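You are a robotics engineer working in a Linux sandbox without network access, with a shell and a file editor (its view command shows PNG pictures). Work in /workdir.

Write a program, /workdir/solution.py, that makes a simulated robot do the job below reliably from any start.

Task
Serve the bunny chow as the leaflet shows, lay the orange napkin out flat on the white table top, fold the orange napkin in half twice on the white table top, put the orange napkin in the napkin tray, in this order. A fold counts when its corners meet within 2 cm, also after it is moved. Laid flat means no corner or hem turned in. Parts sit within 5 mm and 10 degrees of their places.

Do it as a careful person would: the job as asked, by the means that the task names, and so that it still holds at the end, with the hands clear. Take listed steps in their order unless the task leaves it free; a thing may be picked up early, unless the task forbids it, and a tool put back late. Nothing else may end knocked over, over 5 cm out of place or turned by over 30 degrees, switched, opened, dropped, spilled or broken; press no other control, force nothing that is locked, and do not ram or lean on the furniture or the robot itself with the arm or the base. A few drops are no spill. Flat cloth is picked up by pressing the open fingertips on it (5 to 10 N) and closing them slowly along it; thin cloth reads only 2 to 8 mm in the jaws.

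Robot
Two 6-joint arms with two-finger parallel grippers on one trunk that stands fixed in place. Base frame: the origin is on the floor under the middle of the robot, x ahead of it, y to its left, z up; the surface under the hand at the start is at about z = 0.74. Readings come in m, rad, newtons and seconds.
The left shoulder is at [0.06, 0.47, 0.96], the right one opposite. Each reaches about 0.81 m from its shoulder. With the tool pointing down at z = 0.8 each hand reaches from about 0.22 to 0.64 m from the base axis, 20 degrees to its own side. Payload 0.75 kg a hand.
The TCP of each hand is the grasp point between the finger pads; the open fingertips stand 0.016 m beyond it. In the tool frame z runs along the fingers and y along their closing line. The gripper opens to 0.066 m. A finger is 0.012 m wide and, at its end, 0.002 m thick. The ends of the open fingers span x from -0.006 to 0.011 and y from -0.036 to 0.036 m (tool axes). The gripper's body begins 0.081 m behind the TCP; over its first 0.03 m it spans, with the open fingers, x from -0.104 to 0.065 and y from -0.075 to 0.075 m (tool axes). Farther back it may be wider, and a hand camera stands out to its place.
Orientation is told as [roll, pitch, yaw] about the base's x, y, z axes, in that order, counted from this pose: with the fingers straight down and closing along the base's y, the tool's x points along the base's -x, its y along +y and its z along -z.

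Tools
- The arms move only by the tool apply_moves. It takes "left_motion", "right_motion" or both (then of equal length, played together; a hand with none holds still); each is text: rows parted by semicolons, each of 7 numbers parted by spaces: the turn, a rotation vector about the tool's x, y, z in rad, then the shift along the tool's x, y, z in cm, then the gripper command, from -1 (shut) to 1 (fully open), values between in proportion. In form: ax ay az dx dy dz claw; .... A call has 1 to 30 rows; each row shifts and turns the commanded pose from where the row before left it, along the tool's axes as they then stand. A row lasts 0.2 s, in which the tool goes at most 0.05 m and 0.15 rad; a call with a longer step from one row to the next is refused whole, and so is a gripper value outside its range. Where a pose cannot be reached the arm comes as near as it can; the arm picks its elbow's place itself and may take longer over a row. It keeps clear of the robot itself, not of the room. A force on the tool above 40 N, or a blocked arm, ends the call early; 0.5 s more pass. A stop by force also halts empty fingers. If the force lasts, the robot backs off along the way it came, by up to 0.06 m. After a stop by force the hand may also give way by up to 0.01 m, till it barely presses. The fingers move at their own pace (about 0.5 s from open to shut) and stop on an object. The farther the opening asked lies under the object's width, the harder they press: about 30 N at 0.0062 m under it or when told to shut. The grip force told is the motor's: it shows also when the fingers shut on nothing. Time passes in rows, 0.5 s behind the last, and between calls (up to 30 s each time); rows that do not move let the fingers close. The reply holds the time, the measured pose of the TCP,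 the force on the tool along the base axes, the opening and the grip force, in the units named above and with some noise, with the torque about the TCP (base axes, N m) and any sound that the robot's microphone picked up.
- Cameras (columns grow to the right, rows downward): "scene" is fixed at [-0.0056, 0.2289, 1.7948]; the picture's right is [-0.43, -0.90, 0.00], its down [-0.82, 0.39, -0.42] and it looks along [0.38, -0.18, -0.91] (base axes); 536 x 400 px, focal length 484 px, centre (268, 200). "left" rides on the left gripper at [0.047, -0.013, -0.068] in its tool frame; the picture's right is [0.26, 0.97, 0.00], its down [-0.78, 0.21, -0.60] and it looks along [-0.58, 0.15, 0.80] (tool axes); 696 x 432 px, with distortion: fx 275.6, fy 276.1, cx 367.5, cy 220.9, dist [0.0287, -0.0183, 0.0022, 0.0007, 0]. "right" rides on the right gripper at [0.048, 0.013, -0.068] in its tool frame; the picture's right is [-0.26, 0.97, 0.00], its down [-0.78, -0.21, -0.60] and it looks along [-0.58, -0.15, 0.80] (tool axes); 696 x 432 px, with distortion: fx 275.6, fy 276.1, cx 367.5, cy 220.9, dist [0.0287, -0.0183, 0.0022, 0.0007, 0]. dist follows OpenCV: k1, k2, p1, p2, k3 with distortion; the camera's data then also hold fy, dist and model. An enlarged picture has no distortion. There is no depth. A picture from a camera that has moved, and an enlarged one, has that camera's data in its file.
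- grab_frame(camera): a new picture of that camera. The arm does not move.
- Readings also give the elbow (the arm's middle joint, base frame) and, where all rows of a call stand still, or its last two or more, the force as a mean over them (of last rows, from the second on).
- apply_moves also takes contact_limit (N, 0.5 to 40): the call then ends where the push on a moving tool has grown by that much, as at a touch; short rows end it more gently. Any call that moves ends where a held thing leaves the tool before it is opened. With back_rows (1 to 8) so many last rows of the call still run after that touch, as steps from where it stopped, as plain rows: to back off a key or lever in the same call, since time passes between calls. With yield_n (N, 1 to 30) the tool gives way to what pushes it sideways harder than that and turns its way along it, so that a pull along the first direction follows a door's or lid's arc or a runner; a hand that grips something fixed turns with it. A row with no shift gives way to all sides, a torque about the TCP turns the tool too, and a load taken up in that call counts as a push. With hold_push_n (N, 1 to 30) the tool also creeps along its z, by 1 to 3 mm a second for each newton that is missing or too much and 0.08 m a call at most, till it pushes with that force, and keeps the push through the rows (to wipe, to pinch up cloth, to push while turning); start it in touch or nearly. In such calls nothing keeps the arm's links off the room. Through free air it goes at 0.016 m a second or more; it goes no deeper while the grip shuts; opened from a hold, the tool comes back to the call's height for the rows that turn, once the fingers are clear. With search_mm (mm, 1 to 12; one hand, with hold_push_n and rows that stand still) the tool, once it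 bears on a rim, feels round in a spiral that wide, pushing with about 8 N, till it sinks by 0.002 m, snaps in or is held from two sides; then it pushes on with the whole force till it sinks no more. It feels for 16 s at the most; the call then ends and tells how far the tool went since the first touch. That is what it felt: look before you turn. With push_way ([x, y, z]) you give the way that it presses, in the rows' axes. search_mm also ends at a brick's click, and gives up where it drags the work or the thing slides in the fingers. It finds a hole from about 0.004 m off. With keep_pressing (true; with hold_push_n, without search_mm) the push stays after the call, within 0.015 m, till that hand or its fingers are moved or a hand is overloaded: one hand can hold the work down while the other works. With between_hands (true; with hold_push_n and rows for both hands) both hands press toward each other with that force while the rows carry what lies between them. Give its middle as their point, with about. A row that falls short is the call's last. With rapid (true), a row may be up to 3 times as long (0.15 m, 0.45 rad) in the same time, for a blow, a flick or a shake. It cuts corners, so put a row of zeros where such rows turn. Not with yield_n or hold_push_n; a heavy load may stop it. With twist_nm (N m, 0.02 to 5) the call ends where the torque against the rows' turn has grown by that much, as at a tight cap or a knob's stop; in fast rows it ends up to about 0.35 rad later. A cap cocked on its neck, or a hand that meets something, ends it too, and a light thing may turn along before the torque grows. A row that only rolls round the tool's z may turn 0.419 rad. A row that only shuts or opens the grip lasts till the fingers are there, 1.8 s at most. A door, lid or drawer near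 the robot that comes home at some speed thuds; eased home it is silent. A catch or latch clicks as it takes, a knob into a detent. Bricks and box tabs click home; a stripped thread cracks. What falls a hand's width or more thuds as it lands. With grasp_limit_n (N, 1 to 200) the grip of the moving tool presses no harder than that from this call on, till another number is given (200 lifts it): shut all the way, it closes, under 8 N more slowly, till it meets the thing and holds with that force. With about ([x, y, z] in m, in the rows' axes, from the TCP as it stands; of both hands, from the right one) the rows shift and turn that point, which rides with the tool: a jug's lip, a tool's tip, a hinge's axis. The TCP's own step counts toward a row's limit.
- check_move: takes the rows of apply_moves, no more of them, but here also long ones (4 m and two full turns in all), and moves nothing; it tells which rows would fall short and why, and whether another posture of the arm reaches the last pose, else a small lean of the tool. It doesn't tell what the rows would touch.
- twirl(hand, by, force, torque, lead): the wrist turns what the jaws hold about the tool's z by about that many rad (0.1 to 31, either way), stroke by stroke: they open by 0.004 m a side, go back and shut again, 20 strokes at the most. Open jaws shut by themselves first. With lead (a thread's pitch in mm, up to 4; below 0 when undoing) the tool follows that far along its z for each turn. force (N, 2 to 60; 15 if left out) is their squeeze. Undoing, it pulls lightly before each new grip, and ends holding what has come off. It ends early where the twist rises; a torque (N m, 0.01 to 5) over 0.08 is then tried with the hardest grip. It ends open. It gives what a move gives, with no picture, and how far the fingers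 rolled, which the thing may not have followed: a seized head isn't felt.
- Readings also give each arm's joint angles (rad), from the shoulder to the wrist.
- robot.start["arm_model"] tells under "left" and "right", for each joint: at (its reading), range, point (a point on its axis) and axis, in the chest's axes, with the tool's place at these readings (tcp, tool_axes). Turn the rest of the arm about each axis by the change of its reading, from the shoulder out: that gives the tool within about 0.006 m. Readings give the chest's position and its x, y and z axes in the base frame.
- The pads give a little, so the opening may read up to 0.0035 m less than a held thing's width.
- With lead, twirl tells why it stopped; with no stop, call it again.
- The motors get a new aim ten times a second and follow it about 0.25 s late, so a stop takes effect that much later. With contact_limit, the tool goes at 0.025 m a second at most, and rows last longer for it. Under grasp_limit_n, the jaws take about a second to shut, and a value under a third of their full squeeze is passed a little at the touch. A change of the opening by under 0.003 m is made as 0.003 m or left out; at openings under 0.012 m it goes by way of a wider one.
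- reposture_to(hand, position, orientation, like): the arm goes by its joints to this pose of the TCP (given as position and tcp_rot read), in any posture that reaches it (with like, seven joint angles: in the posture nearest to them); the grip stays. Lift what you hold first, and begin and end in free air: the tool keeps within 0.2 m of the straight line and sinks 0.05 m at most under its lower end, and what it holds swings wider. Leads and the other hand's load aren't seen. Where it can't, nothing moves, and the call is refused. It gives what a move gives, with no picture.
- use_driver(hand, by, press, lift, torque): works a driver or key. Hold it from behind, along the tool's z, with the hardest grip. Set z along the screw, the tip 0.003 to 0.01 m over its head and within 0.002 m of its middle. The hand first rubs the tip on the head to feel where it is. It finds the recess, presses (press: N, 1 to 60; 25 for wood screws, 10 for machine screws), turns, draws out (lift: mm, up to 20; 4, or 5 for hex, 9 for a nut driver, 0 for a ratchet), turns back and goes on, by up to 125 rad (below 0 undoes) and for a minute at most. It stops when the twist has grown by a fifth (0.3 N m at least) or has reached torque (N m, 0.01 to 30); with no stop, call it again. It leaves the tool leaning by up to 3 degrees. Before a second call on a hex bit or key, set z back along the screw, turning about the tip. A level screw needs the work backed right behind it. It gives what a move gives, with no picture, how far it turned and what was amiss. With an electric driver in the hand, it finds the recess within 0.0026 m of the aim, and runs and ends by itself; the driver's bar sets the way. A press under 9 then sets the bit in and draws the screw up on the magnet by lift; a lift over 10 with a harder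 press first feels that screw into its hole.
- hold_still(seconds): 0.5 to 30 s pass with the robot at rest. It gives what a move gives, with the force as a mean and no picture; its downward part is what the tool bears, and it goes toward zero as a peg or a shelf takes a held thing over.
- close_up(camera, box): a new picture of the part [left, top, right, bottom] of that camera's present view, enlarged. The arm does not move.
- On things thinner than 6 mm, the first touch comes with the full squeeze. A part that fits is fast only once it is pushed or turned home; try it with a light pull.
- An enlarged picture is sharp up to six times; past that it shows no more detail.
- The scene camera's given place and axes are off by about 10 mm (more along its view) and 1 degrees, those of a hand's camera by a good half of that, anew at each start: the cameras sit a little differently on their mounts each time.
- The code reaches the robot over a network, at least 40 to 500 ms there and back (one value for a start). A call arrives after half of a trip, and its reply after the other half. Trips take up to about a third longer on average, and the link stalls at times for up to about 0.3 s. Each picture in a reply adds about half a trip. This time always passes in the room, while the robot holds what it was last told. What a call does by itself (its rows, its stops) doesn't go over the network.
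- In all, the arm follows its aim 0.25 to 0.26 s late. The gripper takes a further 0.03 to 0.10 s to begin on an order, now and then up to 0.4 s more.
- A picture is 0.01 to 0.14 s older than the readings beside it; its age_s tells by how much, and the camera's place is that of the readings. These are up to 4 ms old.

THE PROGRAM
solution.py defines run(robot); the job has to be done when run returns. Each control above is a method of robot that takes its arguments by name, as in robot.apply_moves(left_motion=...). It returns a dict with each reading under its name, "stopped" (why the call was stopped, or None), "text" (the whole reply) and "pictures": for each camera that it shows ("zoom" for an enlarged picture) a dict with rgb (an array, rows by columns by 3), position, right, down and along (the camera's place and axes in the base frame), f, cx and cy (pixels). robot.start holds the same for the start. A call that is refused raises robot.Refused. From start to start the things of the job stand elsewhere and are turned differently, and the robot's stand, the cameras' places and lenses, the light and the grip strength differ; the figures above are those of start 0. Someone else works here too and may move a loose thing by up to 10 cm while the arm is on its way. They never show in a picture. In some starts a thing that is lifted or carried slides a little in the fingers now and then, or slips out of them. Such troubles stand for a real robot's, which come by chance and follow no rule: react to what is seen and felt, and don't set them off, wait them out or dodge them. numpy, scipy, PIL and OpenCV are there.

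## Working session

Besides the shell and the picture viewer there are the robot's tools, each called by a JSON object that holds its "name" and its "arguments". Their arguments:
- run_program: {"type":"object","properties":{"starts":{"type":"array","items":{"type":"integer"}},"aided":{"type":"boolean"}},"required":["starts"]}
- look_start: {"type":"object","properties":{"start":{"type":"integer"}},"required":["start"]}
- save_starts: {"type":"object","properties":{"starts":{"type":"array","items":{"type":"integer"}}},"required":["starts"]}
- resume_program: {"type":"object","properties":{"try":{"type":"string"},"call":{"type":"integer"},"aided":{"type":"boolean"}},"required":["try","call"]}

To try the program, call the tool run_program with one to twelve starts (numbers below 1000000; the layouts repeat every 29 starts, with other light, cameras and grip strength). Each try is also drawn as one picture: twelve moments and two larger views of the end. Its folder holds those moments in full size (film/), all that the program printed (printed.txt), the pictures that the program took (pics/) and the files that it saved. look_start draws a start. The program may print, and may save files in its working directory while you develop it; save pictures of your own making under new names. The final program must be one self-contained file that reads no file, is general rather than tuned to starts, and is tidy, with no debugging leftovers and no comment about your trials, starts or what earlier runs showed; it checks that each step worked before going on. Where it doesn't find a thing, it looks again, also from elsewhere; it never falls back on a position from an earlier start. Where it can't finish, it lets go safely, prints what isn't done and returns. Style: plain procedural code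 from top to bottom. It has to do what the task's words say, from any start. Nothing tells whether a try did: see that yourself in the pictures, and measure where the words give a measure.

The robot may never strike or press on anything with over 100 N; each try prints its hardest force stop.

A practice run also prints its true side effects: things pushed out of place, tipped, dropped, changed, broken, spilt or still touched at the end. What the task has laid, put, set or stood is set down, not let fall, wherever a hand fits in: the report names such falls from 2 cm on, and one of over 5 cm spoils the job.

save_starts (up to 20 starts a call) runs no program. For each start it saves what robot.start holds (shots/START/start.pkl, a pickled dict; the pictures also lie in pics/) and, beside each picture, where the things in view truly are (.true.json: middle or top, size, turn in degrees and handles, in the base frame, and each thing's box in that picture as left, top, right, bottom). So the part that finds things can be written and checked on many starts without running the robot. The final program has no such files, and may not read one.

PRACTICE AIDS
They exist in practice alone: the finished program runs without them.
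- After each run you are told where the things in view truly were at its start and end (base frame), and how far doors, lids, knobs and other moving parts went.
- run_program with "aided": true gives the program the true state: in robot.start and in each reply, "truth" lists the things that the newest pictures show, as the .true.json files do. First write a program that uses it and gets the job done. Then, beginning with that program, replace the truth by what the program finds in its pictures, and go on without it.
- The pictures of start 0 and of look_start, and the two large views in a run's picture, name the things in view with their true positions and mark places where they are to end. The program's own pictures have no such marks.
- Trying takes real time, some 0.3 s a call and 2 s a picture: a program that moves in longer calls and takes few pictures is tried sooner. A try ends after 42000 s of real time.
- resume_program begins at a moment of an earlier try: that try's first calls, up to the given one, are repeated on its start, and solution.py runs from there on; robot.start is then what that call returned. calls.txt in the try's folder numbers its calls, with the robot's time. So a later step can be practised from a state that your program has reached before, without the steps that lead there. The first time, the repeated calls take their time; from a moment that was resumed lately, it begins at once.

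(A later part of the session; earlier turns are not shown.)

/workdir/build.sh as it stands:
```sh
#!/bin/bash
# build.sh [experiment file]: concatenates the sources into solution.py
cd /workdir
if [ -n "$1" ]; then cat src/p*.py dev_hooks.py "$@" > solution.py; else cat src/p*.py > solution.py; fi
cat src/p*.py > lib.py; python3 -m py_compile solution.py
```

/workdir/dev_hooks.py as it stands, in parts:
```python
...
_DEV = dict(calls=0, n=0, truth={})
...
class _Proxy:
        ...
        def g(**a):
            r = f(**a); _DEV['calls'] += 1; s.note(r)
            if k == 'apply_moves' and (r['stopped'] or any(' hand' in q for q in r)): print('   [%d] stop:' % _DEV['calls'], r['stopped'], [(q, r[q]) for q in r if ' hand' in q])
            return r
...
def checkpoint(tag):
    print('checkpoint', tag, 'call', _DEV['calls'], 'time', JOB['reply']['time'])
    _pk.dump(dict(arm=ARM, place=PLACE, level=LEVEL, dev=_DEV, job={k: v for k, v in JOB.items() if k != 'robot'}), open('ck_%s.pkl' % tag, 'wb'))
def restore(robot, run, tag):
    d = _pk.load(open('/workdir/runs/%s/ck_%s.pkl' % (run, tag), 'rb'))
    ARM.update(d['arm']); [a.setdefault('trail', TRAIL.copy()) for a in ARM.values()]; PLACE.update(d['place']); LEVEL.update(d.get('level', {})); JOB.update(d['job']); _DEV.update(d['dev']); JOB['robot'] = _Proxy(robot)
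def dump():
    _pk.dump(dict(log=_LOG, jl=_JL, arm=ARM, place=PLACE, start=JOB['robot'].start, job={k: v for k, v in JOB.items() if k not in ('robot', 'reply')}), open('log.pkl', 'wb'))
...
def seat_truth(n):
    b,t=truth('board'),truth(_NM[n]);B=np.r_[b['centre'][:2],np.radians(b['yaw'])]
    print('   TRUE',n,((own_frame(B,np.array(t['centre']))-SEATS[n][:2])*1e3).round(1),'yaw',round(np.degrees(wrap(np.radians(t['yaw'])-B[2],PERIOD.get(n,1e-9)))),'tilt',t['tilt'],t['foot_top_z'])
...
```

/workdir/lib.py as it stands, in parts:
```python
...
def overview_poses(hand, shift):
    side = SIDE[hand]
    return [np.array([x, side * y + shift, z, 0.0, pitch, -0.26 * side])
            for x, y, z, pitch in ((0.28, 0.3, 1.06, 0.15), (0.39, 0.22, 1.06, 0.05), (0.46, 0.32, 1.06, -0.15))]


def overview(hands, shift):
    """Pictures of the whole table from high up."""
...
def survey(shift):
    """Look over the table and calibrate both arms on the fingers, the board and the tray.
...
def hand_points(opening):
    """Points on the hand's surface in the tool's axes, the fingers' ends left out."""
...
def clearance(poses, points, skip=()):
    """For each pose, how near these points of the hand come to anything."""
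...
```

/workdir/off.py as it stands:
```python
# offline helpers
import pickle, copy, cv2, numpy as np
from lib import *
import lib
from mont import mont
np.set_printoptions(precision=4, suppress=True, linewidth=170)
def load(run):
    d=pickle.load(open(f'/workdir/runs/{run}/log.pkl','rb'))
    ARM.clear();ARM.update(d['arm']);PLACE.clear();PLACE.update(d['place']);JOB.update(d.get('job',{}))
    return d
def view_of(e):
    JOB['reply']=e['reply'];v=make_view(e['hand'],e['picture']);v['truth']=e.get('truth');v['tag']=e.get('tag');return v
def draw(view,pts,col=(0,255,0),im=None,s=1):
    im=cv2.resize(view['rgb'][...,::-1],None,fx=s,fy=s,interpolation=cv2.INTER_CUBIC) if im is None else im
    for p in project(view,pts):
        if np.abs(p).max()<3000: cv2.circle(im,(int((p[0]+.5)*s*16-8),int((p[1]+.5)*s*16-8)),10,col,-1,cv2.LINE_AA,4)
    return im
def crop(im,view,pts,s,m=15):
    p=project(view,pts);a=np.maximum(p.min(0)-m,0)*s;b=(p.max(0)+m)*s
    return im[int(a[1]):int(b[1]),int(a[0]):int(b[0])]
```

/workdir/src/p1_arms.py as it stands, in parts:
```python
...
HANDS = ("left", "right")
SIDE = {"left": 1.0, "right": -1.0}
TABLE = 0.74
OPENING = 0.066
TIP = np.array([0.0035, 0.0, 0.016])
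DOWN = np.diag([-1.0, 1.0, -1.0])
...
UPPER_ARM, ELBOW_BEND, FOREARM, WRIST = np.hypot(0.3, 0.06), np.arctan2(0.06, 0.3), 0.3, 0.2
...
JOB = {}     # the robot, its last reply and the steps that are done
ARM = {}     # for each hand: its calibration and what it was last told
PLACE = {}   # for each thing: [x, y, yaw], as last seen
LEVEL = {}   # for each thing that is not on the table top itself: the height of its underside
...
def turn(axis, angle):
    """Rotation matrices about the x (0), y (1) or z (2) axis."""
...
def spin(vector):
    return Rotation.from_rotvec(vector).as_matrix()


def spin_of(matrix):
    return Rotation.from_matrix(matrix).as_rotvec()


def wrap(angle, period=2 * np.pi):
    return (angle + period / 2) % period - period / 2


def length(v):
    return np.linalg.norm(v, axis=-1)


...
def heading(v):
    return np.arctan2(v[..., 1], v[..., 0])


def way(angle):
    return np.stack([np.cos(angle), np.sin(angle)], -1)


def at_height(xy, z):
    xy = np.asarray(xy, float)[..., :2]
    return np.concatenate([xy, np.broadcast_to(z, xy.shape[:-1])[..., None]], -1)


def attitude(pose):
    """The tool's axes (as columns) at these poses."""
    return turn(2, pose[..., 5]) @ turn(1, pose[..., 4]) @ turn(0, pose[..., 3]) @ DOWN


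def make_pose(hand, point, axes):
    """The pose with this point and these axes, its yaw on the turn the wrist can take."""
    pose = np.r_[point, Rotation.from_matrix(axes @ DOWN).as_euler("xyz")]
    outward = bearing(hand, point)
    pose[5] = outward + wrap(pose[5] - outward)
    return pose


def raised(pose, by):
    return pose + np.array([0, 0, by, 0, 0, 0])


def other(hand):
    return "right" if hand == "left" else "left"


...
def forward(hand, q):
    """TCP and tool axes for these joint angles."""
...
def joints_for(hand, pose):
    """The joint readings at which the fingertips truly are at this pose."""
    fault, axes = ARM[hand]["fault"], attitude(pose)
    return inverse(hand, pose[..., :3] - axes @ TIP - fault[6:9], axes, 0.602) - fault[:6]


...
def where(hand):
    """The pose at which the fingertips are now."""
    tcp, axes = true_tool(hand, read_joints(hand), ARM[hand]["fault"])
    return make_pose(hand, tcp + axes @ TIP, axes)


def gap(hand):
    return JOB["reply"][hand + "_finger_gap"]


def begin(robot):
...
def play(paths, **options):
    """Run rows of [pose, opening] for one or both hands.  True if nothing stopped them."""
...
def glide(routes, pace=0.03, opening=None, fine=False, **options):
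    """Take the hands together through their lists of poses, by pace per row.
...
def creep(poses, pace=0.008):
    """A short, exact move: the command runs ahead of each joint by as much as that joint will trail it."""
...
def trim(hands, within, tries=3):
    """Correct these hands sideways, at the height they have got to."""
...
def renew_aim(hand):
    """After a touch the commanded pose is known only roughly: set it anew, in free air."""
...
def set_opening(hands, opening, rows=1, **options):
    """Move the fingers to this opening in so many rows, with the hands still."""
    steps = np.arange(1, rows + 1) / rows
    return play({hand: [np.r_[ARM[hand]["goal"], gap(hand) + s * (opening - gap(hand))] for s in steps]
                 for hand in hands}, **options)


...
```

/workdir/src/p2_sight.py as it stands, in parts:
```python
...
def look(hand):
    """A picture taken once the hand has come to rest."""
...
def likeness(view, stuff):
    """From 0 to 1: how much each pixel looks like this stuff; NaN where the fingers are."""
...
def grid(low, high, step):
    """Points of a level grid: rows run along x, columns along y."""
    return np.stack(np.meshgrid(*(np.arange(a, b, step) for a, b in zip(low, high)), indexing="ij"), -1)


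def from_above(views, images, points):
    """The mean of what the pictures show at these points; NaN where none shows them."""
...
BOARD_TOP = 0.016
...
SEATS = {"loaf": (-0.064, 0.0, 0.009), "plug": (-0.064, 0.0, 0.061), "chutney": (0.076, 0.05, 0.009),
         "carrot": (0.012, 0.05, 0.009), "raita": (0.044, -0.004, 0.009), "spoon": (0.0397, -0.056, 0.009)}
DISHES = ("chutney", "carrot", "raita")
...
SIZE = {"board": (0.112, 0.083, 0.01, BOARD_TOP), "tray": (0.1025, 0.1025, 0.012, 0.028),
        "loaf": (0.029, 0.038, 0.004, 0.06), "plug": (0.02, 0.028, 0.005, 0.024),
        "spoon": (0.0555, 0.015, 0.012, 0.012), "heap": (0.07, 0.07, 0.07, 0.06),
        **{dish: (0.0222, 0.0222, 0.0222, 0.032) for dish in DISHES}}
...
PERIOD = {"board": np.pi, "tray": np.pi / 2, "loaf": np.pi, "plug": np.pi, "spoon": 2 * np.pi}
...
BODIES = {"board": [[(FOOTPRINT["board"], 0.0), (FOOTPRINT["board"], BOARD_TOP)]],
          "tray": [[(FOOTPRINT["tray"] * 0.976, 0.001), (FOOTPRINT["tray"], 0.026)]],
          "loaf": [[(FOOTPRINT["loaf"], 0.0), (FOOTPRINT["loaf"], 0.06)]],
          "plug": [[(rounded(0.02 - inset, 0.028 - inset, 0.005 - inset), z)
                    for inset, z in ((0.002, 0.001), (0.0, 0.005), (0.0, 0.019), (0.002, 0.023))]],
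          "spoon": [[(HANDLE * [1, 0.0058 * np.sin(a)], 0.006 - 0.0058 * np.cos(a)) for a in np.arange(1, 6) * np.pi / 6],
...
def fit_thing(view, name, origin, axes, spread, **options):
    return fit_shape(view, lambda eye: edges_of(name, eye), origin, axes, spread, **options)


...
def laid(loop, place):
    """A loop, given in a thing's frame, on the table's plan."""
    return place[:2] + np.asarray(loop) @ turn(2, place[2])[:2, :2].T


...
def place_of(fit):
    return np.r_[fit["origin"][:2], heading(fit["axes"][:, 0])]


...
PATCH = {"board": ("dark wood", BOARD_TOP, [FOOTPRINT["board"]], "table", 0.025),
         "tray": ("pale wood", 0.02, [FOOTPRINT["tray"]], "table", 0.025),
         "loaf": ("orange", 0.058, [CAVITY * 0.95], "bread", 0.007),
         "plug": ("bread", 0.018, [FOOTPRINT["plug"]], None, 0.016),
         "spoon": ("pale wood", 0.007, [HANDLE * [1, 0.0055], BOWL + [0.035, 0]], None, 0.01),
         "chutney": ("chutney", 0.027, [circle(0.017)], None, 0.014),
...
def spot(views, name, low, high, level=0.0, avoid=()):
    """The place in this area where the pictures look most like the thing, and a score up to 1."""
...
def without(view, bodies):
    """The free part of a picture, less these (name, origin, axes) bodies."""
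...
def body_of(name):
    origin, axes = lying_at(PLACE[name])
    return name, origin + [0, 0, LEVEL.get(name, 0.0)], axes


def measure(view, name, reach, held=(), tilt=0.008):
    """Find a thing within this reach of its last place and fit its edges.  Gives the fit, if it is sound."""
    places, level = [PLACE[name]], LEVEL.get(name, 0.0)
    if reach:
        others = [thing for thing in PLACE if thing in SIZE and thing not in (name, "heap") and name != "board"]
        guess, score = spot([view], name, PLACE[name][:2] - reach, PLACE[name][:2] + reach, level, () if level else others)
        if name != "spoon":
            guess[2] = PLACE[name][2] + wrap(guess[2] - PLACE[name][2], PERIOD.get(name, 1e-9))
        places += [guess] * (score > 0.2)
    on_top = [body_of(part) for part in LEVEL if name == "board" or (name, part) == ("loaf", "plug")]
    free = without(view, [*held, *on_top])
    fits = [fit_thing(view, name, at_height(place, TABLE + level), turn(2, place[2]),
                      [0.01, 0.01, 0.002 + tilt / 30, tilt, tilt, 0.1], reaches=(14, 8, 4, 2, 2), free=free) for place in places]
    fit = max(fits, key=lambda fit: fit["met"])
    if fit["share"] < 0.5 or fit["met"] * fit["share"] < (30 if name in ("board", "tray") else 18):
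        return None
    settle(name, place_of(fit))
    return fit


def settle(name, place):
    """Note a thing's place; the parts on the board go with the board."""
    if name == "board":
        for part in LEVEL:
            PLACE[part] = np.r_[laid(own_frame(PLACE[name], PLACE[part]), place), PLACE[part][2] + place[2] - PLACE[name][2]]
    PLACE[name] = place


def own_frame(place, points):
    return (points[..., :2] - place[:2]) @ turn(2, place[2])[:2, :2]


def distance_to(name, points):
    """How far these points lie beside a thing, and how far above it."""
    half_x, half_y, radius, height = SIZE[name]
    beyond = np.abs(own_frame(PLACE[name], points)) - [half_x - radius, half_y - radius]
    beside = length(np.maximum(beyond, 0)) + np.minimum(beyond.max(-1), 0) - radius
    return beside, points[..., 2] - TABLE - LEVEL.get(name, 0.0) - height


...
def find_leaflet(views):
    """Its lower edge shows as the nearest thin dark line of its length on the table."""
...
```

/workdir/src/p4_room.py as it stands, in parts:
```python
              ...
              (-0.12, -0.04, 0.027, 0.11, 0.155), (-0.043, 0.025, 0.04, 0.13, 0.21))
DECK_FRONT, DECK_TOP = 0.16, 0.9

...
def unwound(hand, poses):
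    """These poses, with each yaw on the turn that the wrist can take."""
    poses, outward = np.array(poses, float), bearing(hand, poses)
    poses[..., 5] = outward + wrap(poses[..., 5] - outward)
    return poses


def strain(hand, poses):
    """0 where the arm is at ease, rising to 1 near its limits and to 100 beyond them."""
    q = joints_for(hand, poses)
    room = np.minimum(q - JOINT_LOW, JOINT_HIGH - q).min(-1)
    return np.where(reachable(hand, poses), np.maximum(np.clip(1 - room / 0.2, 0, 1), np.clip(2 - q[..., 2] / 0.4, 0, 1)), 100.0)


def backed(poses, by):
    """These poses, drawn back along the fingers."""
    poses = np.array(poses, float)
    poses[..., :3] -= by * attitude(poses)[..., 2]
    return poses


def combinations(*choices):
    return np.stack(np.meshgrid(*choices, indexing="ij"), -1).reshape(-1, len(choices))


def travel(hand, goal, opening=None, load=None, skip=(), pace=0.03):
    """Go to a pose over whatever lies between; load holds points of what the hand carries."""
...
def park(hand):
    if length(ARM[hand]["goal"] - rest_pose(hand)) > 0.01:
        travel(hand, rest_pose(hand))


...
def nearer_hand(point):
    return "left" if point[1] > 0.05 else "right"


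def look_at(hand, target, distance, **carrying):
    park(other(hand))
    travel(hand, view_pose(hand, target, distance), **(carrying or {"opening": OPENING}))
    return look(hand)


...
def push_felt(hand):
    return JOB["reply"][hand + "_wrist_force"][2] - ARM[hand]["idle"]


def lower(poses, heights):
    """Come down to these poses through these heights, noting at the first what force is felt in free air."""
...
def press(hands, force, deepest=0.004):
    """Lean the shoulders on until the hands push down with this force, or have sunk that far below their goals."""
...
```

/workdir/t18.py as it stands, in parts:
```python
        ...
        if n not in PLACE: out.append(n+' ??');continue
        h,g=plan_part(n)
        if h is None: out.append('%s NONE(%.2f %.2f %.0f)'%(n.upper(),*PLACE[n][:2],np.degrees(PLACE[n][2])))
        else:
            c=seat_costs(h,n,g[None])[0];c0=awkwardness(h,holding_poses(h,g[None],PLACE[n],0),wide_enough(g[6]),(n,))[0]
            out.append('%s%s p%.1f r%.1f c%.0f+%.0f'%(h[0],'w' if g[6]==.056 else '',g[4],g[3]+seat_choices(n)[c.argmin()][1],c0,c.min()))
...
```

View /workdir/v/a.png

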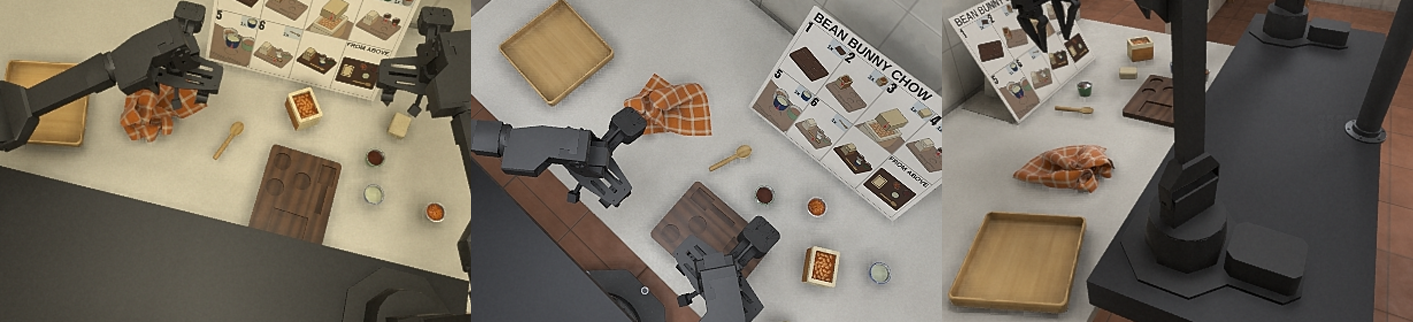

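```bash
cd /workdir && cat > e8.py <<'E'
def ok(hand,p):
    tcp,axes=forward(hand,joints_for(hand,p));a0=ARM[hand]['aim']
    up=forward(hand,joints_for(hand,raised(p,.12)+[.05,0,0,0,0,0]))
    rows=[np.r_[spin_of(a.T@b),a.T@(q-pp)*100,1] for (pp,a),(q,b) in ((a0,up),(up,(tcp,axes)))]
    r=JOB['robot'].check_move(**{hand+'_motion':';'.join(' '.join('%.5f'%v for v in row) for row in rows)})
    return not any('fall short' in k for k in r)
def run(robot):
    restore(robot,'041_start27','survey')
    for yaw in (np.pi/2,-np.pi/2):
      for z in (.756,.775,.787,.797,.81):
        for lean in (0,.1):
            lo,hi=.16,.27
            for _ in range(5):
                m=(lo+hi)/2;p=make_pose('right',[m,-.238,z],turn(1,lean)@turn(2,yaw)@DOWN)
                if ok('right',p): hi=m
                else: lo=m
            p=make_pose('right',[hi,-.238,z],turn(1,lean)@turn(2,yaw)@DOWN)
            print(round(yaw,1),z,lean,'first ok x %.3f'%hi,'model room %.3f'%clearance(p,hand_points(.066),list(PLACE)))
E
./build.sh e8.py
```

```text
(no output)
```

{"name": "resume_program", "arguments": {"try": "041_start27", "call": 51}}

```text
start 27: the program ran to its end; ended at 85 s after 100 calls; force stops 0; side effects: none; picture: runs/048_start27/film.png
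truly, at the start (base frame, m): serving board middle [0.277, -0.242, 0.748], turned -4.0 degrees; curry-filled loaf middle [0.487, -0.217, 0.77], turned 123.0 degrees; bread plug middle [0.509, -0.446, 0.752], turned -103.0 degrees; sambal spoon middle [0.379, -0.064, 0.746], turned -22.0 degrees; carrot sambal dish middle [0.319, -0.546, 0.756], turned 45.0 degrees; chutney dish middle [0.412, -0.399, 0.756], turned 138.0 degrees; raita dish middle [0.326, -0.409, 0.756], turned 163.0 degrees; orange napkin middle [0.408, 0.132, 0.759], its own corners [[0.385, 0.148, 0.74], [0.348, 0.087, 0.767], [0.454, 0.004, 0.741], [0.475, 0.211, 0.741]], 30% lying open; white table top top [0.456, -0.01, 0.74], turned -90.0 degrees; tray top [0.362, 0.382, 0.745], turned -80.0 degrees; leaflet middle [0.662, -0.172, 0.873], turned -92.0 degrees; napkin tray middle [0.362, 0.382, 0.754], turned -80.0 degrees
truly, at the end (base frame, m): serving board middle [0.277, -0.242, 0.748], turned -4.0 degrees; curry-filled loaf middle [0.487, -0.217, 0.77], turned 123.0 degrees; bread plug middle [0.509, -0.446, 0.752], turned -103.0 degrees; sambal spoon middle [0.379, -0.064, 0.746], turned -22.0 degrees; carrot sambal dish middle [0.319, -0.546, 0.756], turned 45.0 degrees; chutney dish middle [0.412, -0.399, 0.756], turned 138.0 degrees; raita dish middle [0.326, -0.409, 0.756], turned 163.0 degrees; orange napkin middle [0.408, 0.132, 0.759], its own corners [[0.385, 0.148, 0.74], [0.348, 0.087, 0.767], [0.454, 0.004, 0.741], [0.475, 0.211, 0.741]], 30% lying open; white table top top [0.456, -0.01, 0.74], turned -90.0 degrees; tray top [0.362, 0.382, 0.745], turned -80.0 degrees; leaflet middle [0.662, -0.172, 0.873], turned -92.0 degrees
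1.6 0.756 0 first ok x 0.239 model room 0.011
1.6 0.756 0.1 first ok x 0.232 model room 0.013
1.6 0.775 0 first ok x 0.239 model room 0.011
1.6 0.775 0.1 first ok x 0.232 model room 0.013
1.6 0.787 0 first ok x 0.236 model room 0.008
1.6 0.787 0.1 first ok x 0.229 model room 0.010
1.6 0.797 0 first ok x 0.229 model room 0.001
1.6 0.797 0.1 first ok x 0.225 model room 0.006
1.6 0.81 0 first ok x 0.225 model room -0.002
1.6 0.81 0.1 first ok x 0.222 model room 0.005
-1.6 0.756 0 first ok x 0.239 model room 0.011
-1.6 0.756 0.1 first ok x 0.232 model room 0.013
-1.6 0.775 0 first ok x 0.239 model room 0.011
-1.6 0.775 0.1 first ok x 0.232 model room 0.013
-1.6 0.787 0 first ok x 0.236 model room 0.008
-1.6 0.787 0.1 first ok x 0.229 model room 0.010
-1.6 0.797 0 first ok x 0.229 model room 0.001
-1.6 0.797 0.1 first ok x 0.225 model room 0.006
-1.6 0.81 0 first ok x 0.225 model room -0.002
-1.6 0.81 0.1 first ok x 0.222 model room 0.005
```

```bash
cd /workdir && cat > src/p5_serve.py <<'E'


# ---------------------------------------------------------------- finding things

def find_cloth(views, low, high, step=0.003):
    """The outline of the largest piece of orange cloth in this area."""
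    points = at_height(grid(low, high, step), TABLE + 0.002)
    mask = np.nan_to_num(from_above(views, [likeness(view, "cloth") for view in views], points)) > 0.5
    for name in PLACE:
        if name in PATCH:
            mask &= distance_to(name, points)[0] > 0
    mask = cv2.morphologyEx(mask.astype(np.uint8), cv2.MORPH_OPEN, np.ones((3, 3), np.uint8))
    loops = cv2.findContours(mask, cv2.RETR_EXTERNAL, cv2.CHAIN_APPROX_NONE)[0]
    loop = max(loops, key=cv2.contourArea, default=None)
    if loop is None or cv2.contourArea(loop) * step ** 2 < 0.007:
        return None
    return points[loop[:, 0, 1], loop[:, 0, 0], :2]


def find_table_edge(views):
    """Where the table top begins, on the robot's side."""
    points = at_height(grid((0.1, -0.4), (0.45, 0.4), 0.003), TABLE)
    share = np.nan_to_num(from_above(views, [likeness(view, "table") for view in views], points)).mean(1)
    return points[np.argmax(share > 0.6 * share.max()), 0, 0]


def find_things(views):
    """Find the leaflet, the table's edge, the loose parts and the napkin in pictures of the whole table."""
    place, score = find_leaflet(views)
    if score > 0.25:
        PLACE["leaflet"] = place
    JOB["edge"] = find_table_edge(views)
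    loose = [name for name in SEATS if name not in JOB["done"]]
    for name in loose:
        PLACE.pop(name, None)
        LEVEL.pop(name, None)
    for name in loose:
        place, score = spot(views, name, (0.15, -0.75), (0.75, 0.4), avoid=[thing for thing in PLACE if thing in PATCH])
        if score > 0.35:
            PLACE[name] = place
    JOB["cloth"] = find_cloth(views, (0.15, -0.4), (0.8, 0.7))
    if JOB["cloth"] is not None:
        PLACE["heap"] = np.r_[JOB["cloth"].mean(0), 0.0]


def look_for(name):
    """Search for a part that is not where it was: first around there, then all over the table."""
    if name in PLACE:
        view = look_at(nearer_hand(PLACE[name]), PLACE[name], 0.3)
        measure(view, "board", 0.0)
        for level in (0.0, BOARD_TOP):
            LEVEL[name] = level
            if measure(view, name, 0.14, tilt=0.1):
                return True
    for shift in (0.03, -0.04):
        for hand in HANDS:
            travel(hand, overview_poses(hand, shift * SIDE[hand])[0])
        find_things(overview(HANDS, shift))
        if name in PLACE and measure(look_at(nearer_hand(PLACE[name]), PLACE[name], 0.22), name, 0.04):
            return True
    return False


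# ---------------------------------------------------------------- planning the grasps

GRIP = {"loaf": 9, "plug": 7, "chutney": 20, "carrot": 20, "raita": 20, "spoon": 20}
HOVER = 0.05


def seat_of(name):
    """Where a part belongs, as [x, y, yaw]; the plug goes by the loaf that it closes."""
    if name == "plug":
        return PLACE["loaf"]
    return np.r_[laid(SEATS[name][:2], PLACE["board"]), PLACE["board"][2]]


def grasps_of(name):
    """Ways to hold a part, as rows of the hand's pose in the part's frame and the width held."""
    pitches, across = np.arange(-0.8, 0.81, 0.1), [-np.pi / 2, np.pi / 2]
    if name == "loaf":
        return combinations([0], [0], [0.04], [-0.07, 0, 0.07], pitches, across, [0.058])
    if name == "plug":
        return np.vstack([combinations([0], [0], [0.0145], [-0.12, 0, 0.12], pitches, yaws, [width])
                          for yaws, width in ((across, 0.04), ([0, np.pi], 0.056))])
    if name == "spoon":
        return combinations([-0.04, -0.028, -0.015, 0.0], [0], [0.0028], [-0.2, 0, 0.2], pitches[2:-2], [0, np.pi], [0.011])
    return combinations([0], [0], [0.017], [0], pitches, np.arange(24) * np.pi / 12, [0.0415])


def wide_enough(width):
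    return np.minimum(OPENING, width + np.where(width < 0.02, 0.013, 0.02))


def holding_poses(hand, grasps, places, level):
    xy = places[..., :2] + grasps[..., :1] * way(places[..., 2])
    angles = grasps[..., 3:6] + places[..., 2:] * [0, 0, 1]
    return unwound(hand, np.concatenate([at_height(xy, TABLE + level + grasps[..., 2]), angles], -1))


def awkwardness(hand, poses, openings, skip):
    """The cost of working at these poses: 100 or more where they are out of reach or touch something."""
    cost = np.maximum(strain(hand, poses), strain(hand, backed(poses, HOVER)) / 2) + strain(hand, raised(poses, HOVER)) // 100 * 2
    cost[cost >= 50] = 200.0
    for opening in np.unique(openings):
        these = (cost < 50) & (openings == opening)
        room = np.minimum(*(clearance(p[these], hand_points(opening), skip) for p in (poses, backed(poses, 0.025))))
        cost[these] += np.clip(1 - room / 0.014, 0, 9) ** 2 * 6 + 100 * (room < 0)
    return cost


def seat_choices(name):
    """Rows of the turns about the vertical, and about the spoon's handle, that a part may have over its seat."""
    turns = np.arange(0, 2 * np.pi, PERIOD.get(name, np.pi / 12))
    return combinations(turns, np.arange(-0.4, 0.41, 0.1) if name == "spoon" else [0.0])


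def seat_costs(hand, name, grasps):
    """For each of these grasps and each seat choice, the cost of putting the part in its seat."""
    costs = []
    for yaw, roll in seat_choices(name):
        poses = holding_poses(hand, grasps, seat_of(name) + [0, 0, yaw], SEATS[name][2] + 0.004 * (name == "spoon"))
        poses[:, 3] += roll * np.cos(grasps[:, 5])
        costs.append(awkwardness(hand, poses, grasps[:, 6] + 0.007, (name, "board") + ("loaf",) * (name == "plug")) + 5 * abs(roll))
    return np.array(costs).T


def lean_costs(hand, grasps):
    return 6 * np.abs(grasps[:, 3]) + 2 * np.abs(grasps[:, 4]) + (hand == "left") + (grasps[:, 6] == 0.056)


def pick_choices(hand, name):
    """The best grasps for a part where it lies, and their costs."""
    grasps, level = grasps_of(name), LEVEL.get(name, 0.0)
    under = ["board"] * (level > 0) + ["loaf"] * (level > 0.03)
    poses = holding_poses(hand, grasps, PLACE[name], level)
    cost = awkwardness(hand, poses, wide_enough(grasps[:, 6]), [name] + under) + lean_costs(hand, grasps)
    best = np.argsort(cost)[:60]
    return grasps[best], cost[best]


def plan_part(name):
    """The cost, hand and grasp of the best way to take a part straight to its seat."""
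    plans = []
    for hand in HANDS:
        grasps, cost = pick_choices(hand, name)
        cost = cost + seat_costs(hand, name, grasps).min(1)
        plans.append((cost.min(), hand, grasps[cost.argmin()], None))
    return min(plans, key=lambda plan: plan[0])


def plan_relay(name):
    """The cost, hand, grasp and free place for a part that must be put down and taken anew on its way."""
    steps = np.arange(-0.175, 0.18, 0.025)
    places = PLACE[name] + combinations(steps, steps, np.arange(12) * np.pi / 6)
    points = at_height(places[:, None, :2] + np.linspace(-1, 1, 3)[:, None] * SIZE[name][0] * way(places[:, None, 2]), TABLE)
    room = [distance_to(thing, points)[0] for thing in PLACE if thing in SIZE and thing != name] + [points[..., 0] - JOB["edge"]]
    if JOB["cloth"] is not None:
        room.append(length(points[..., None, :2] - JOB["cloth"][::4]).min(-1))
    room = np.min(room, axis=(0, 2)) - SIZE[name][1]
    places, onward = places[room > 0.015], []
    for hand in HANDS:
        grasps = grasps_of(name)[grasps_of(name)[:, 5] < np.pi + 0.1]
        cost = seat_costs(hand, name, grasps).min(1) + lean_costs(hand, grasps)
        onward += [cost[i] + 2 * strain(hand, holding_poses(hand, grasps[i], places, 0.0)) for i in np.argsort(cost)[:40]]
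    onward = np.min(onward, 0) + 60 * np.maximum(0.05 - room[room > 0.015], 0)
    plans = [(200.0, None, None, None)]
    for hand in HANDS:
        for grasp, cost in list(zip(*pick_choices(hand, name)))[:8]:
            few = np.argsort(onward + strain(hand, holding_poses(hand, grasp, places, 0.0)))[:30]
            poses = holding_poses(hand, grasp, places[few], 0.0)
            cost = cost + onward[few] + awkwardness(hand, poses, np.full(len(few), grasp[6] + 0.01), [name])
            plans.append((cost.min(), hand, grasp, places[few[cost.argmin()]]))
    return min(plans, key=lambda plan: plan[0])


# ---------------------------------------------------------------- serving

def draw_out_board():
    """If a seat lies too near the robot's deck, grip the board between two hollows and draw it out a little."""
    start = PLACE["board"]
    for pull in (0.0, 0.015, 0.03, 0.042):
        PLACE["board"] = start + [pull, 0, 0]
        upright = {name: grasps_of(name)[np.abs(grasps_of(name)[:, 3:5]).sum(1) < 0.01] for name in ("loaf", "chutney", "spoon")}
        if all(min(seat_costs(hand, name, grasps[:12]).min() for hand in HANDS) < 1.2 for name, grasps in upright.items()):
            break
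    PLACE["board"] = start
    if not pull:
        return
    hand = "right"
    measure(look_at(hand, start, 0.3), "board", 0.14)
    pairs = np.array([(seat_of(a)[:2], seat_of(b)[:2]) for a in DISHES for b in DISHES if a != b])
    poses = unwound(hand, np.c_[at_height(pairs.mean(1), TABLE + 0.0105), np.zeros((6, 2)), heading(pairs[:, 0] - pairs[:, 1]) + np.pi / 2])
    pose = poses[(awkwardness(hand, poses, np.full(6, 0.056), ["board"]) - poses[:, 0]).argmin()]
    travel(hand, raised(pose, 0.04), 0.056)
    lower({hand: pose}, [0.02, 0.008, 0.0])
    set_opening([hand], 0.0, grasp_limit_n=25)
    set_opening([hand], 0.0)
    print('   board grip', gap(hand), pull)
    creep({hand: pose + [pull, 0, 0, 0, 0, 0]}, pace=0.005)
    let_go(hand, 0.04)
    measure(look_at(hand, start + [pull, 0, 0], 0.3), "board", 0.06)
    print('   board', PLACE['board'] - start)


def let_go(hand, width):
    set_opening([hand], min(OPENING, width + 0.008), 2)
    glide({hand: backed(ARM[hand]["goal"], HOVER + 0.02)}, pace=0.012)
    renew_aim(hand)


def pick_up(name, hand, grasp):
    """Take a part with this grasp.  Gives its origin and axes in the tool's frame, or None."""
    planned = holding_poses(hand, grasp, PLACE[name], LEVEL.get(name, 0.0))
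    above = SIZE[name][3] - grasp[2]
    park(other(hand))
    travel(hand, backed(planned, HOVER + above), OPENING)
    fit = measure(look(hand), name, 0.03, tilt=0.1 if LEVEL.get(name) else 0.008)
    if not fit:
        look_for(name)
        return None
    pose = holding_poses(hand, grasp, PLACE[name], LEVEL.get(name, 0.0))
    if length(pose[:2] - planned[:2]) > 0.015 or abs(pose[5] - planned[5]) > 0.25:
        return None
    glide({hand: backed(pose, above + 0.024)}, pace=0.012, opening=wide_enough(grasp[6]))
    for back in (above + 0.012, above / 4 + 0.003, 0.0):
        creep({hand: backed(pose, back)})
    trim([hand], 0.002, 2)
    set_opening([hand], 0.0, grasp_limit_n=GRIP[name])
    set_opening([hand], 0.0)
    print('   grip', name, hand, grasp.round(2), gap(hand), JOB['reply'][hand + '_grasp_force'], ((where(hand) - pose) * 1e3).round(1)[:3])
    if not 0.7 * grasp[6] - 0.003 < gap(hand) < grasp[6] + 0.005:
        let_go(hand, grasp[6])
        return None
    now = where(hand)
    origin, axes = attitude(now).T @ (body_of(name)[1] - now[:3]), attitude(now).T @ fit["axes"]
    origin[1] = -grasp[2] * axes[1, 2]
    LEVEL.pop(name, None)
    glide({hand: raised(pose, 0.035)}, pace=0.012)
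    return origin, axes


def pose_for(hand, hold, place, level, roll=0.0):
    """The hand's pose at which what it holds is at this place."""
    axes, pivot = turn(2, place[2]) @ turn(0, roll), np.array([0, 0, 0.006])
    tool = axes @ hold[1].T
    return make_pose(hand, at_height(place, TABLE + level) + pivot - axes @ pivot - tool @ hold[0], tool)


def see_held(view, name, hold):
    """Fit the part between the fingers.  Gives its origin and axes in the tool's frame."""
    tip, tool = view["tool"]
    fits = [fit_thing(view, name, tip + tool @ (hold[0] + shift), tool @ hold[1], [0.005, 0.005, 0.004, 0.05, 0.05, 0.06],
                      reaches=(24, 14, 8, 4, 3))
            for shift in ([0, 0, 0], [0, 0, 0.007], [0.006, 0, 0], [-0.006, 0, 0])]
    fit = max(fits, key=lambda fit: fit["met"])
    print('   held', name, fit['met'], round(fit['share'], 2), ((tool.T @ (fit["origin"] - tip) - hold[0]) * 1e3).round(1), np.degrees(spin_of(tool.T @ fit['axes'] @ hold[1].T)).round(1))
    return (tool.T @ (fit["origin"] - tip), tool.T @ fit["axes"]) if fit["share"] > 0.4 and fit["met"] > 20 else hold


def held_body(view, name, hold):
    tip, tool = view["tool"]
    return [(name, tip + tool @ hold[0], tool @ hold[1])]


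def load_of(name, hold):
    """What travel() has to know of a held part."""
    points = np.vstack([at_height(loop[::4], z) for rings in BODIES[name] for loop, z in rings])
    return dict(load=hold[0] + points @ hold[1].T, skip=[name], pace=0.025)


def has_lost(hand, name, grasp):
    """True if the part has left the fingers; it is then thought to lie under them."""
    if gap(hand) > grasp[6] / 2:
        return False
    print('   LOST', name, where(hand))
    PLACE[name] = np.r_[where(hand)[:2], PLACE[name][2]]
    glide({hand: raised(where(hand), 0.03)})
    renew_aim(hand)
    look_for(name)
    return True


def wiggle(hand):
    """Circle the fingertips from the wrist, so that a part that rests on the rim of its seat slips in."""
    pose, steps = ARM[hand]["goal"], np.arange(1, 19)
    arm = attitude(pose)[:, 2] * (WRIST + TIP[2])
    swings = [spin(at_height(size * way(angle), 0.0)) for size, angle in zip(np.interp(steps, [0, 9, 16, 18], [0.012, 0.032, 0.032, 0]), steps * 0.85)]
    play({hand: [np.r_[make_pose(hand, pose[:3] + swing @ arm - arm, swing @ attitude(pose)), 0.0] for swing in swings]})


def put_in_seat(name, hand, grasp, hold):
    """Carry the held part over its seat, aim it by sight and set it down.  False if it is lost on the way."""
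    seen = None
    for _ in range(3):
        yaw, roll = seat_choices(name)[seat_costs(hand, name, grasp[None])[0].argmin()]
        planned = pose_for(hand, hold, seat_of(name) + [0, 0, yaw], SEATS[name][2], roll)
        travel(hand, raised(planned, 0.04), **load_of(name, hold))
        if has_lost(hand, name, grasp):
            return False
        view = look(hand)
        hold = see_held(view, name, hold)
        seen = measure(view, "loaf" if name == "plug" else "board", 0.0, held_body(view, name, hold)) or seen
        pose = pose_for(hand, hold, seat_of(name) + [0, 0, yaw], SEATS[name][2], roll)
        print('   aim', ((pose - planned) * 1e3).round(1), seen and (seen['met'], round(float(seen['share']), 2)))
        if seen and length(pose[:2] - planned[:2]) < 0.015:
            break
        view = look_at(hand, PLACE["board"], 0.3, **load_of(name, hold))
        seen = measure(view, "board", 0.14, held_body(view, name, hold))
    pose[:2] += JOB.get('err', 0)
    spoon = 0.004 * (name == "spoon")
    lower({hand: pose}, [0.028, 0.018, 0.012 + spoon])
    trim([hand], 0.0007)
    if has_lost(hand, name, grasp):
        return False
    for height in (0.006, 0.001):
        creep({hand: raised(pose, height + spoon)})
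    press([hand], 3.0, 0.008)
    print('   pressed', ((where(hand) - pose) * 1e3).round(1)[:3], round(push_felt(hand), 1), end='')
    wiggle(hand)
    print('   wiggled', ((where(hand) - pose) * 1e3).round(1)[:3], round(push_felt(hand), 1))
    LEVEL[name], PLACE[name] = SEATS[name][2], seat_of(name) + [0, 0, yaw]
    let_go(hand, grasp[6])
    return True


def put_aside(name, hand, grasp, hold, place):
    pose = pose_for(hand, hold, place, 0.0)
    travel(hand, raised(pose, 0.03), **load_of(name, hold))
    if not has_lost(hand, name, grasp):
        lower({hand: pose}, [0.012, 0.002])
        press([hand], 2.0, 0.01)
        PLACE[name] = place
        let_go(hand, grasp[6])


def misfit(hand, name):
    """Look at a part on the board.  Under 1 if it sits well in its seat."""
    set_opening([hand], OPENING)
    for near in (True, False):
        view = look(hand) if near else look_at(hand, seat_of(name), 0.24)
        base = measure(view, "loaf", 0.0) if name == "plug" else measure(view, "board", 0.0)
        fit = measure(view, name, 0.0 if near else 0.03, tilt=0.15)
        if base and fit:
            turned = wrap(PLACE[name][2] - seat_of(name)[2], PERIOD.get(name, 1e-9))
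            high = fit["origin"][2] - base["origin"][2] - SEATS[name][2] + (LEVEL["loaf"] if name == "plug" else 0.0)
            print('   seen', (own_frame(seat_of(name), PLACE[name]) * 1e3).round(1), 'yaw %.1f high %.1f tilt %.1f share %.2f' % (np.degrees(turned), high * 1e3, np.degrees(np.arccos(fit['axes'][2, 2])), fit['share']), near)
            return max(length(PLACE[name][:2] - seat_of(name)[:2]) / 0.004, abs(turned) / 0.12, high / 0.0035,
                       length(fit["axes"][:2, 2]) / (0.12 if name in ("plug", "spoon") else 0.07))
    look_for(name)
    return 9.0


def serve(name):
    """Bring one part to its seat.  True once it is seen to sit there."""
    puts = 0
    for _ in range(12):
        if name not in PLACE and not look_for(name):
            return False
        part, (cost, hand, grasp, place) = name, plan_part(name)
        if cost > 12:
            cost, hand, grasp, place = min(plan_relay(name), (cost + 2, hand, grasp, place), key=lambda plan: plan[0])
        neighbours = [thing for thing in SEATS if thing in PLACE and thing != name and thing not in JOB["done"]]
        if cost > 100 and neighbours:
            part = min(neighbours, key=lambda thing: length(PLACE[thing][:2] - PLACE[name][:2]))
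            cost, hand, grasp, place = plan_relay(part)
        if cost > 100:
            return False
        hold = pick_up(part, hand, grasp)
        if hold and place is not None:
            put_aside(part, hand, grasp, hold, place)
        elif hold and put_in_seat(name, hand, grasp, hold):
            puts += 1
            r = misfit(hand, name); seat_truth(name)
            if r < 0.75 + 0.25 * puts:
                return True
    return False
E
python3 - <<'E'
p='/workdir/src/p2_sight.py';s=open(p).read()
old=s[s.index("def measure(view"):s.index("def own_frame(")]
s=s.replace(old,'''def measure(view, name, reach, held=(), tilt=0.008):
    """Find a thing within this reach of its last place and fit its edges.  Gives the fit, if it is sound."""
    places, level = [PLACE[name]], LEVEL.get(name, 0.0)
    if reach:
        others = [thing for thing in PLACE if thing in PATCH and thing != name and name != "board" and not (level and thing in ("board", "loaf"))]
        guess, score = spot([view], name, PLACE[name][:2] - reach, PLACE[name][:2] + reach, level, others)
        guess[2] = PLACE[name][2] + wrap(guess[2] - PLACE[name][2], PERIOD.get(name, 1e-9))
        places += [guess] * (score > 0.2)
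    on_top = [body_of(part) for part in on_board() if name == "board" or (name, part) == ("loaf", "plug")]
    free = without(view, [*held, *on_top])
    spread = [0.01, 0.01, 0.002 + tilt / 30, tilt, tilt, 0.1 if name in PERIOD else 0.001]
    fit = max((fit_thing(view, name, at_height(place, TABLE + level), turn(2, place[2]), spread, reaches=(14, 8, 4, 2, 2), free=free)
               for place in places), key=lambda fit: fit["met"])
    if fit["share"] < 0.5 or fit["met"] * fit["share"] < (30 if name in ("board", "tray") else 18):
        return None
    settle(name, place_of(fit))
    return fit


def on_board():
    return [part for part in LEVEL if LEVEL[part]]


def settle(name, place):
    """Note a thing's place; the parts on the board go with the board."""
    place = np.r_[place[:2], PLACE[name][2] + wrap(place[2] - PLACE[name][2])]
    if name == "board":
        for part in on_board():
            PLACE[part] = np.r_[laid(own_frame(PLACE[name], PLACE[part]), place), PLACE[part][2] + place[2] - PLACE[name][2]]
    PLACE[name] = place


''')
open(p,'w').write(s)
p='/workdir/src/p4_room.py';s=open(p).read()
s=s.replace("DECK_FRONT, DECK_TOP = 0.16, 0.9","DECK_FRONT, DECK_TOP = 0.165, 0.89")
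open(p,'w').write(s)
p='/workdir/t18.py';s=open(p).read()
s=s.replace("h,g=plan_part(n)\n        if h is None: out","JOB['edge']=T['serving board']['centre'][0]-.11;JOB['cloth']=None;c,h,g,_=plan_part(n)\n        if c>12: print('  relay',n,round(c),PLACE[n],plan_relay(n))\n        if c>100: out")
s=s.replace("awkwardness(h,holding_poses(h,g[None],PLACE[n],0),wide_enough(g[6]),(n,))","awkwardness(h,holding_poses(h,g[None],PLACE[n],0),wide_enough(g[6:]),(n,))")
open(p,'w').write(s)
E
cat > e9.py <<'E'
def run(robot):
    begin(robot)
    try:
        for h in HANDS: ARM[h]['drifted']=True; renew_aim(h)
        vs=survey(0.0) or survey(0.03)
        find_things(vs[:6]);print('edge',JOB['edge'],_DEV['truth'].get('white table top'))
        checkpoint('survey')
        draw_out_board()
        for k,n in enumerate(SEATS):
            JOB['tag']=n;JOB['err']=.0025*way(k*2.+robot.start['left_position'][0]*1e3)*(n!='plug')
            r=serve(n);print(n,r,JOB['reply']['time'])
            if not r: break
            JOB['done'].append(n)
        checkpoint('served')
    finally: dump()
E
./build.sh e9.py; python3 t18.py 1 6 7 27 15 17; cat e5.py | head -20
```

```text
1 r p0 r0 c0+0 | l p-0.6 r-0.1 c2+0 | r p-0.5 r0 c0+0 | r p0 r0 c0+0 | r p0 r0 c0+0 | r p0 r0 c0+0 1.8s
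  relay spoon 200 [ 0.584   0.023  -0.3316] (np.float64(5.785153124431503), 'left', array([-0.04  ,  0.    ,  0.0028,  0.    ,  0.4   ,  3.1416,  0.011 ]), array([0.409 , 0.198 , 1.7628]))
6 r p0 r0 c0+0 | r p0 r0 c0+0 | r p0.4 r0 c0+0 | r p0.3 r0 c0+0 | r p0 r0 c0+0 | SPOON NONE(0.58 02 -19) 2.1s
  relay spoon 200 [ 0.52    0.07   -2.8972] (np.float64(3.899639582167861), 'left', array([ 0.    ,  0.    ,  0.0028,  0.    , -0.5   ,  3.1416,  0.011 ]), array([ 0.47  , -0.055 ,  1.8151]))
7 r p0 r0 c0+0 | r p0 r0 c0+0 | r p-0.5 r0 c0+0 | r p0 r0 c0+0 | r p0 r0 c0+0 | SPOON NONE(0.52 07 -166) 3.2s
  relay loaf 115 [ 0.487  -0.217   2.1468] (np.float64(114.91478436977997), 'right', array([ 0.    ,  0.    ,  0.04  ,  0.    , -0.    , -1.5708,  0.058 ]), array([ 0.512 , -0.217 ,  4.7647]))
27 LOAF NONE(0.49 -0.22 123) | r p0 r0.1 c0+0 | r p0 r0 c0+0 | r p0 r0 c0+0 | r p0 r0 c0+0 | r p0 r0 c0+0 2.3s
  relay spoon 116 [ 0.485  -0.126  -0.1571] (np.float64(7.567785561258903), 'right', array([-0.028 ,  0.    ,  0.0028,  0.    , -0.    ,  0.    ,  0.011 ]), array([ 0.435 , -0.301 ,  5.6025]))
15 r p0 r0 c0+0 | r p-0.2 r0 c0+0 | r p0 r0 c0+0 | r p0.2 r0 c0+0 | r p0 r0 c0+0 | SPOON NONE(0.48 -0.13 -9) 3.7s
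17 r p0 r0 c0+0 | r p0 r0 c0+0 | r p0.1 r0 c0+0 | r p0 r0 c0+0 | r p0.1 r0 c0+0 | l p-0.6 r0.1 c0+1 2.6s
_cal=calibrate
def calibrate(s):
    e=_cal(s);print(' '.join('%s%s%.0f'%(x['hand'][0],x['name'][0],v) for x,v in zip(s,e)));return e
def run(robot):
    begin(robot)
    try:
        for h in HANDS: ARM[h]['drifted']=True;renew_aim(h)
        JOB['tag']='survey';v=survey(0.0);print(len(v),PLACE,[ARM[h]['fault'].round(3) for h in HANDS]);checkpoint('survey')
        glide({'left':rest_pose('left')})
        for n in ('curry','plug','chutney','carrot','raita','spoon'):
            JOB['tag']=n;t=truth(n)
            if t is None: print('no',n);continue
            c=np.array(t['centre']);h='right';b=bearing(h,c)
            for pitch in np.arange(.3,-1,-.1):
                p=aim_camera(h,c,.19,np.array([[0,pitch,b*.5]]))[0]
                if reachable(h,p) and p[2]>.85: break
            glide({h:p},opening=OPENING);w=look(h);look_closer(w,c+np.array([[.045,.045,0],[-.045,-.045,0],[.045,-.045,0],[-.045,.045,0]]))
    finally: dump()
```

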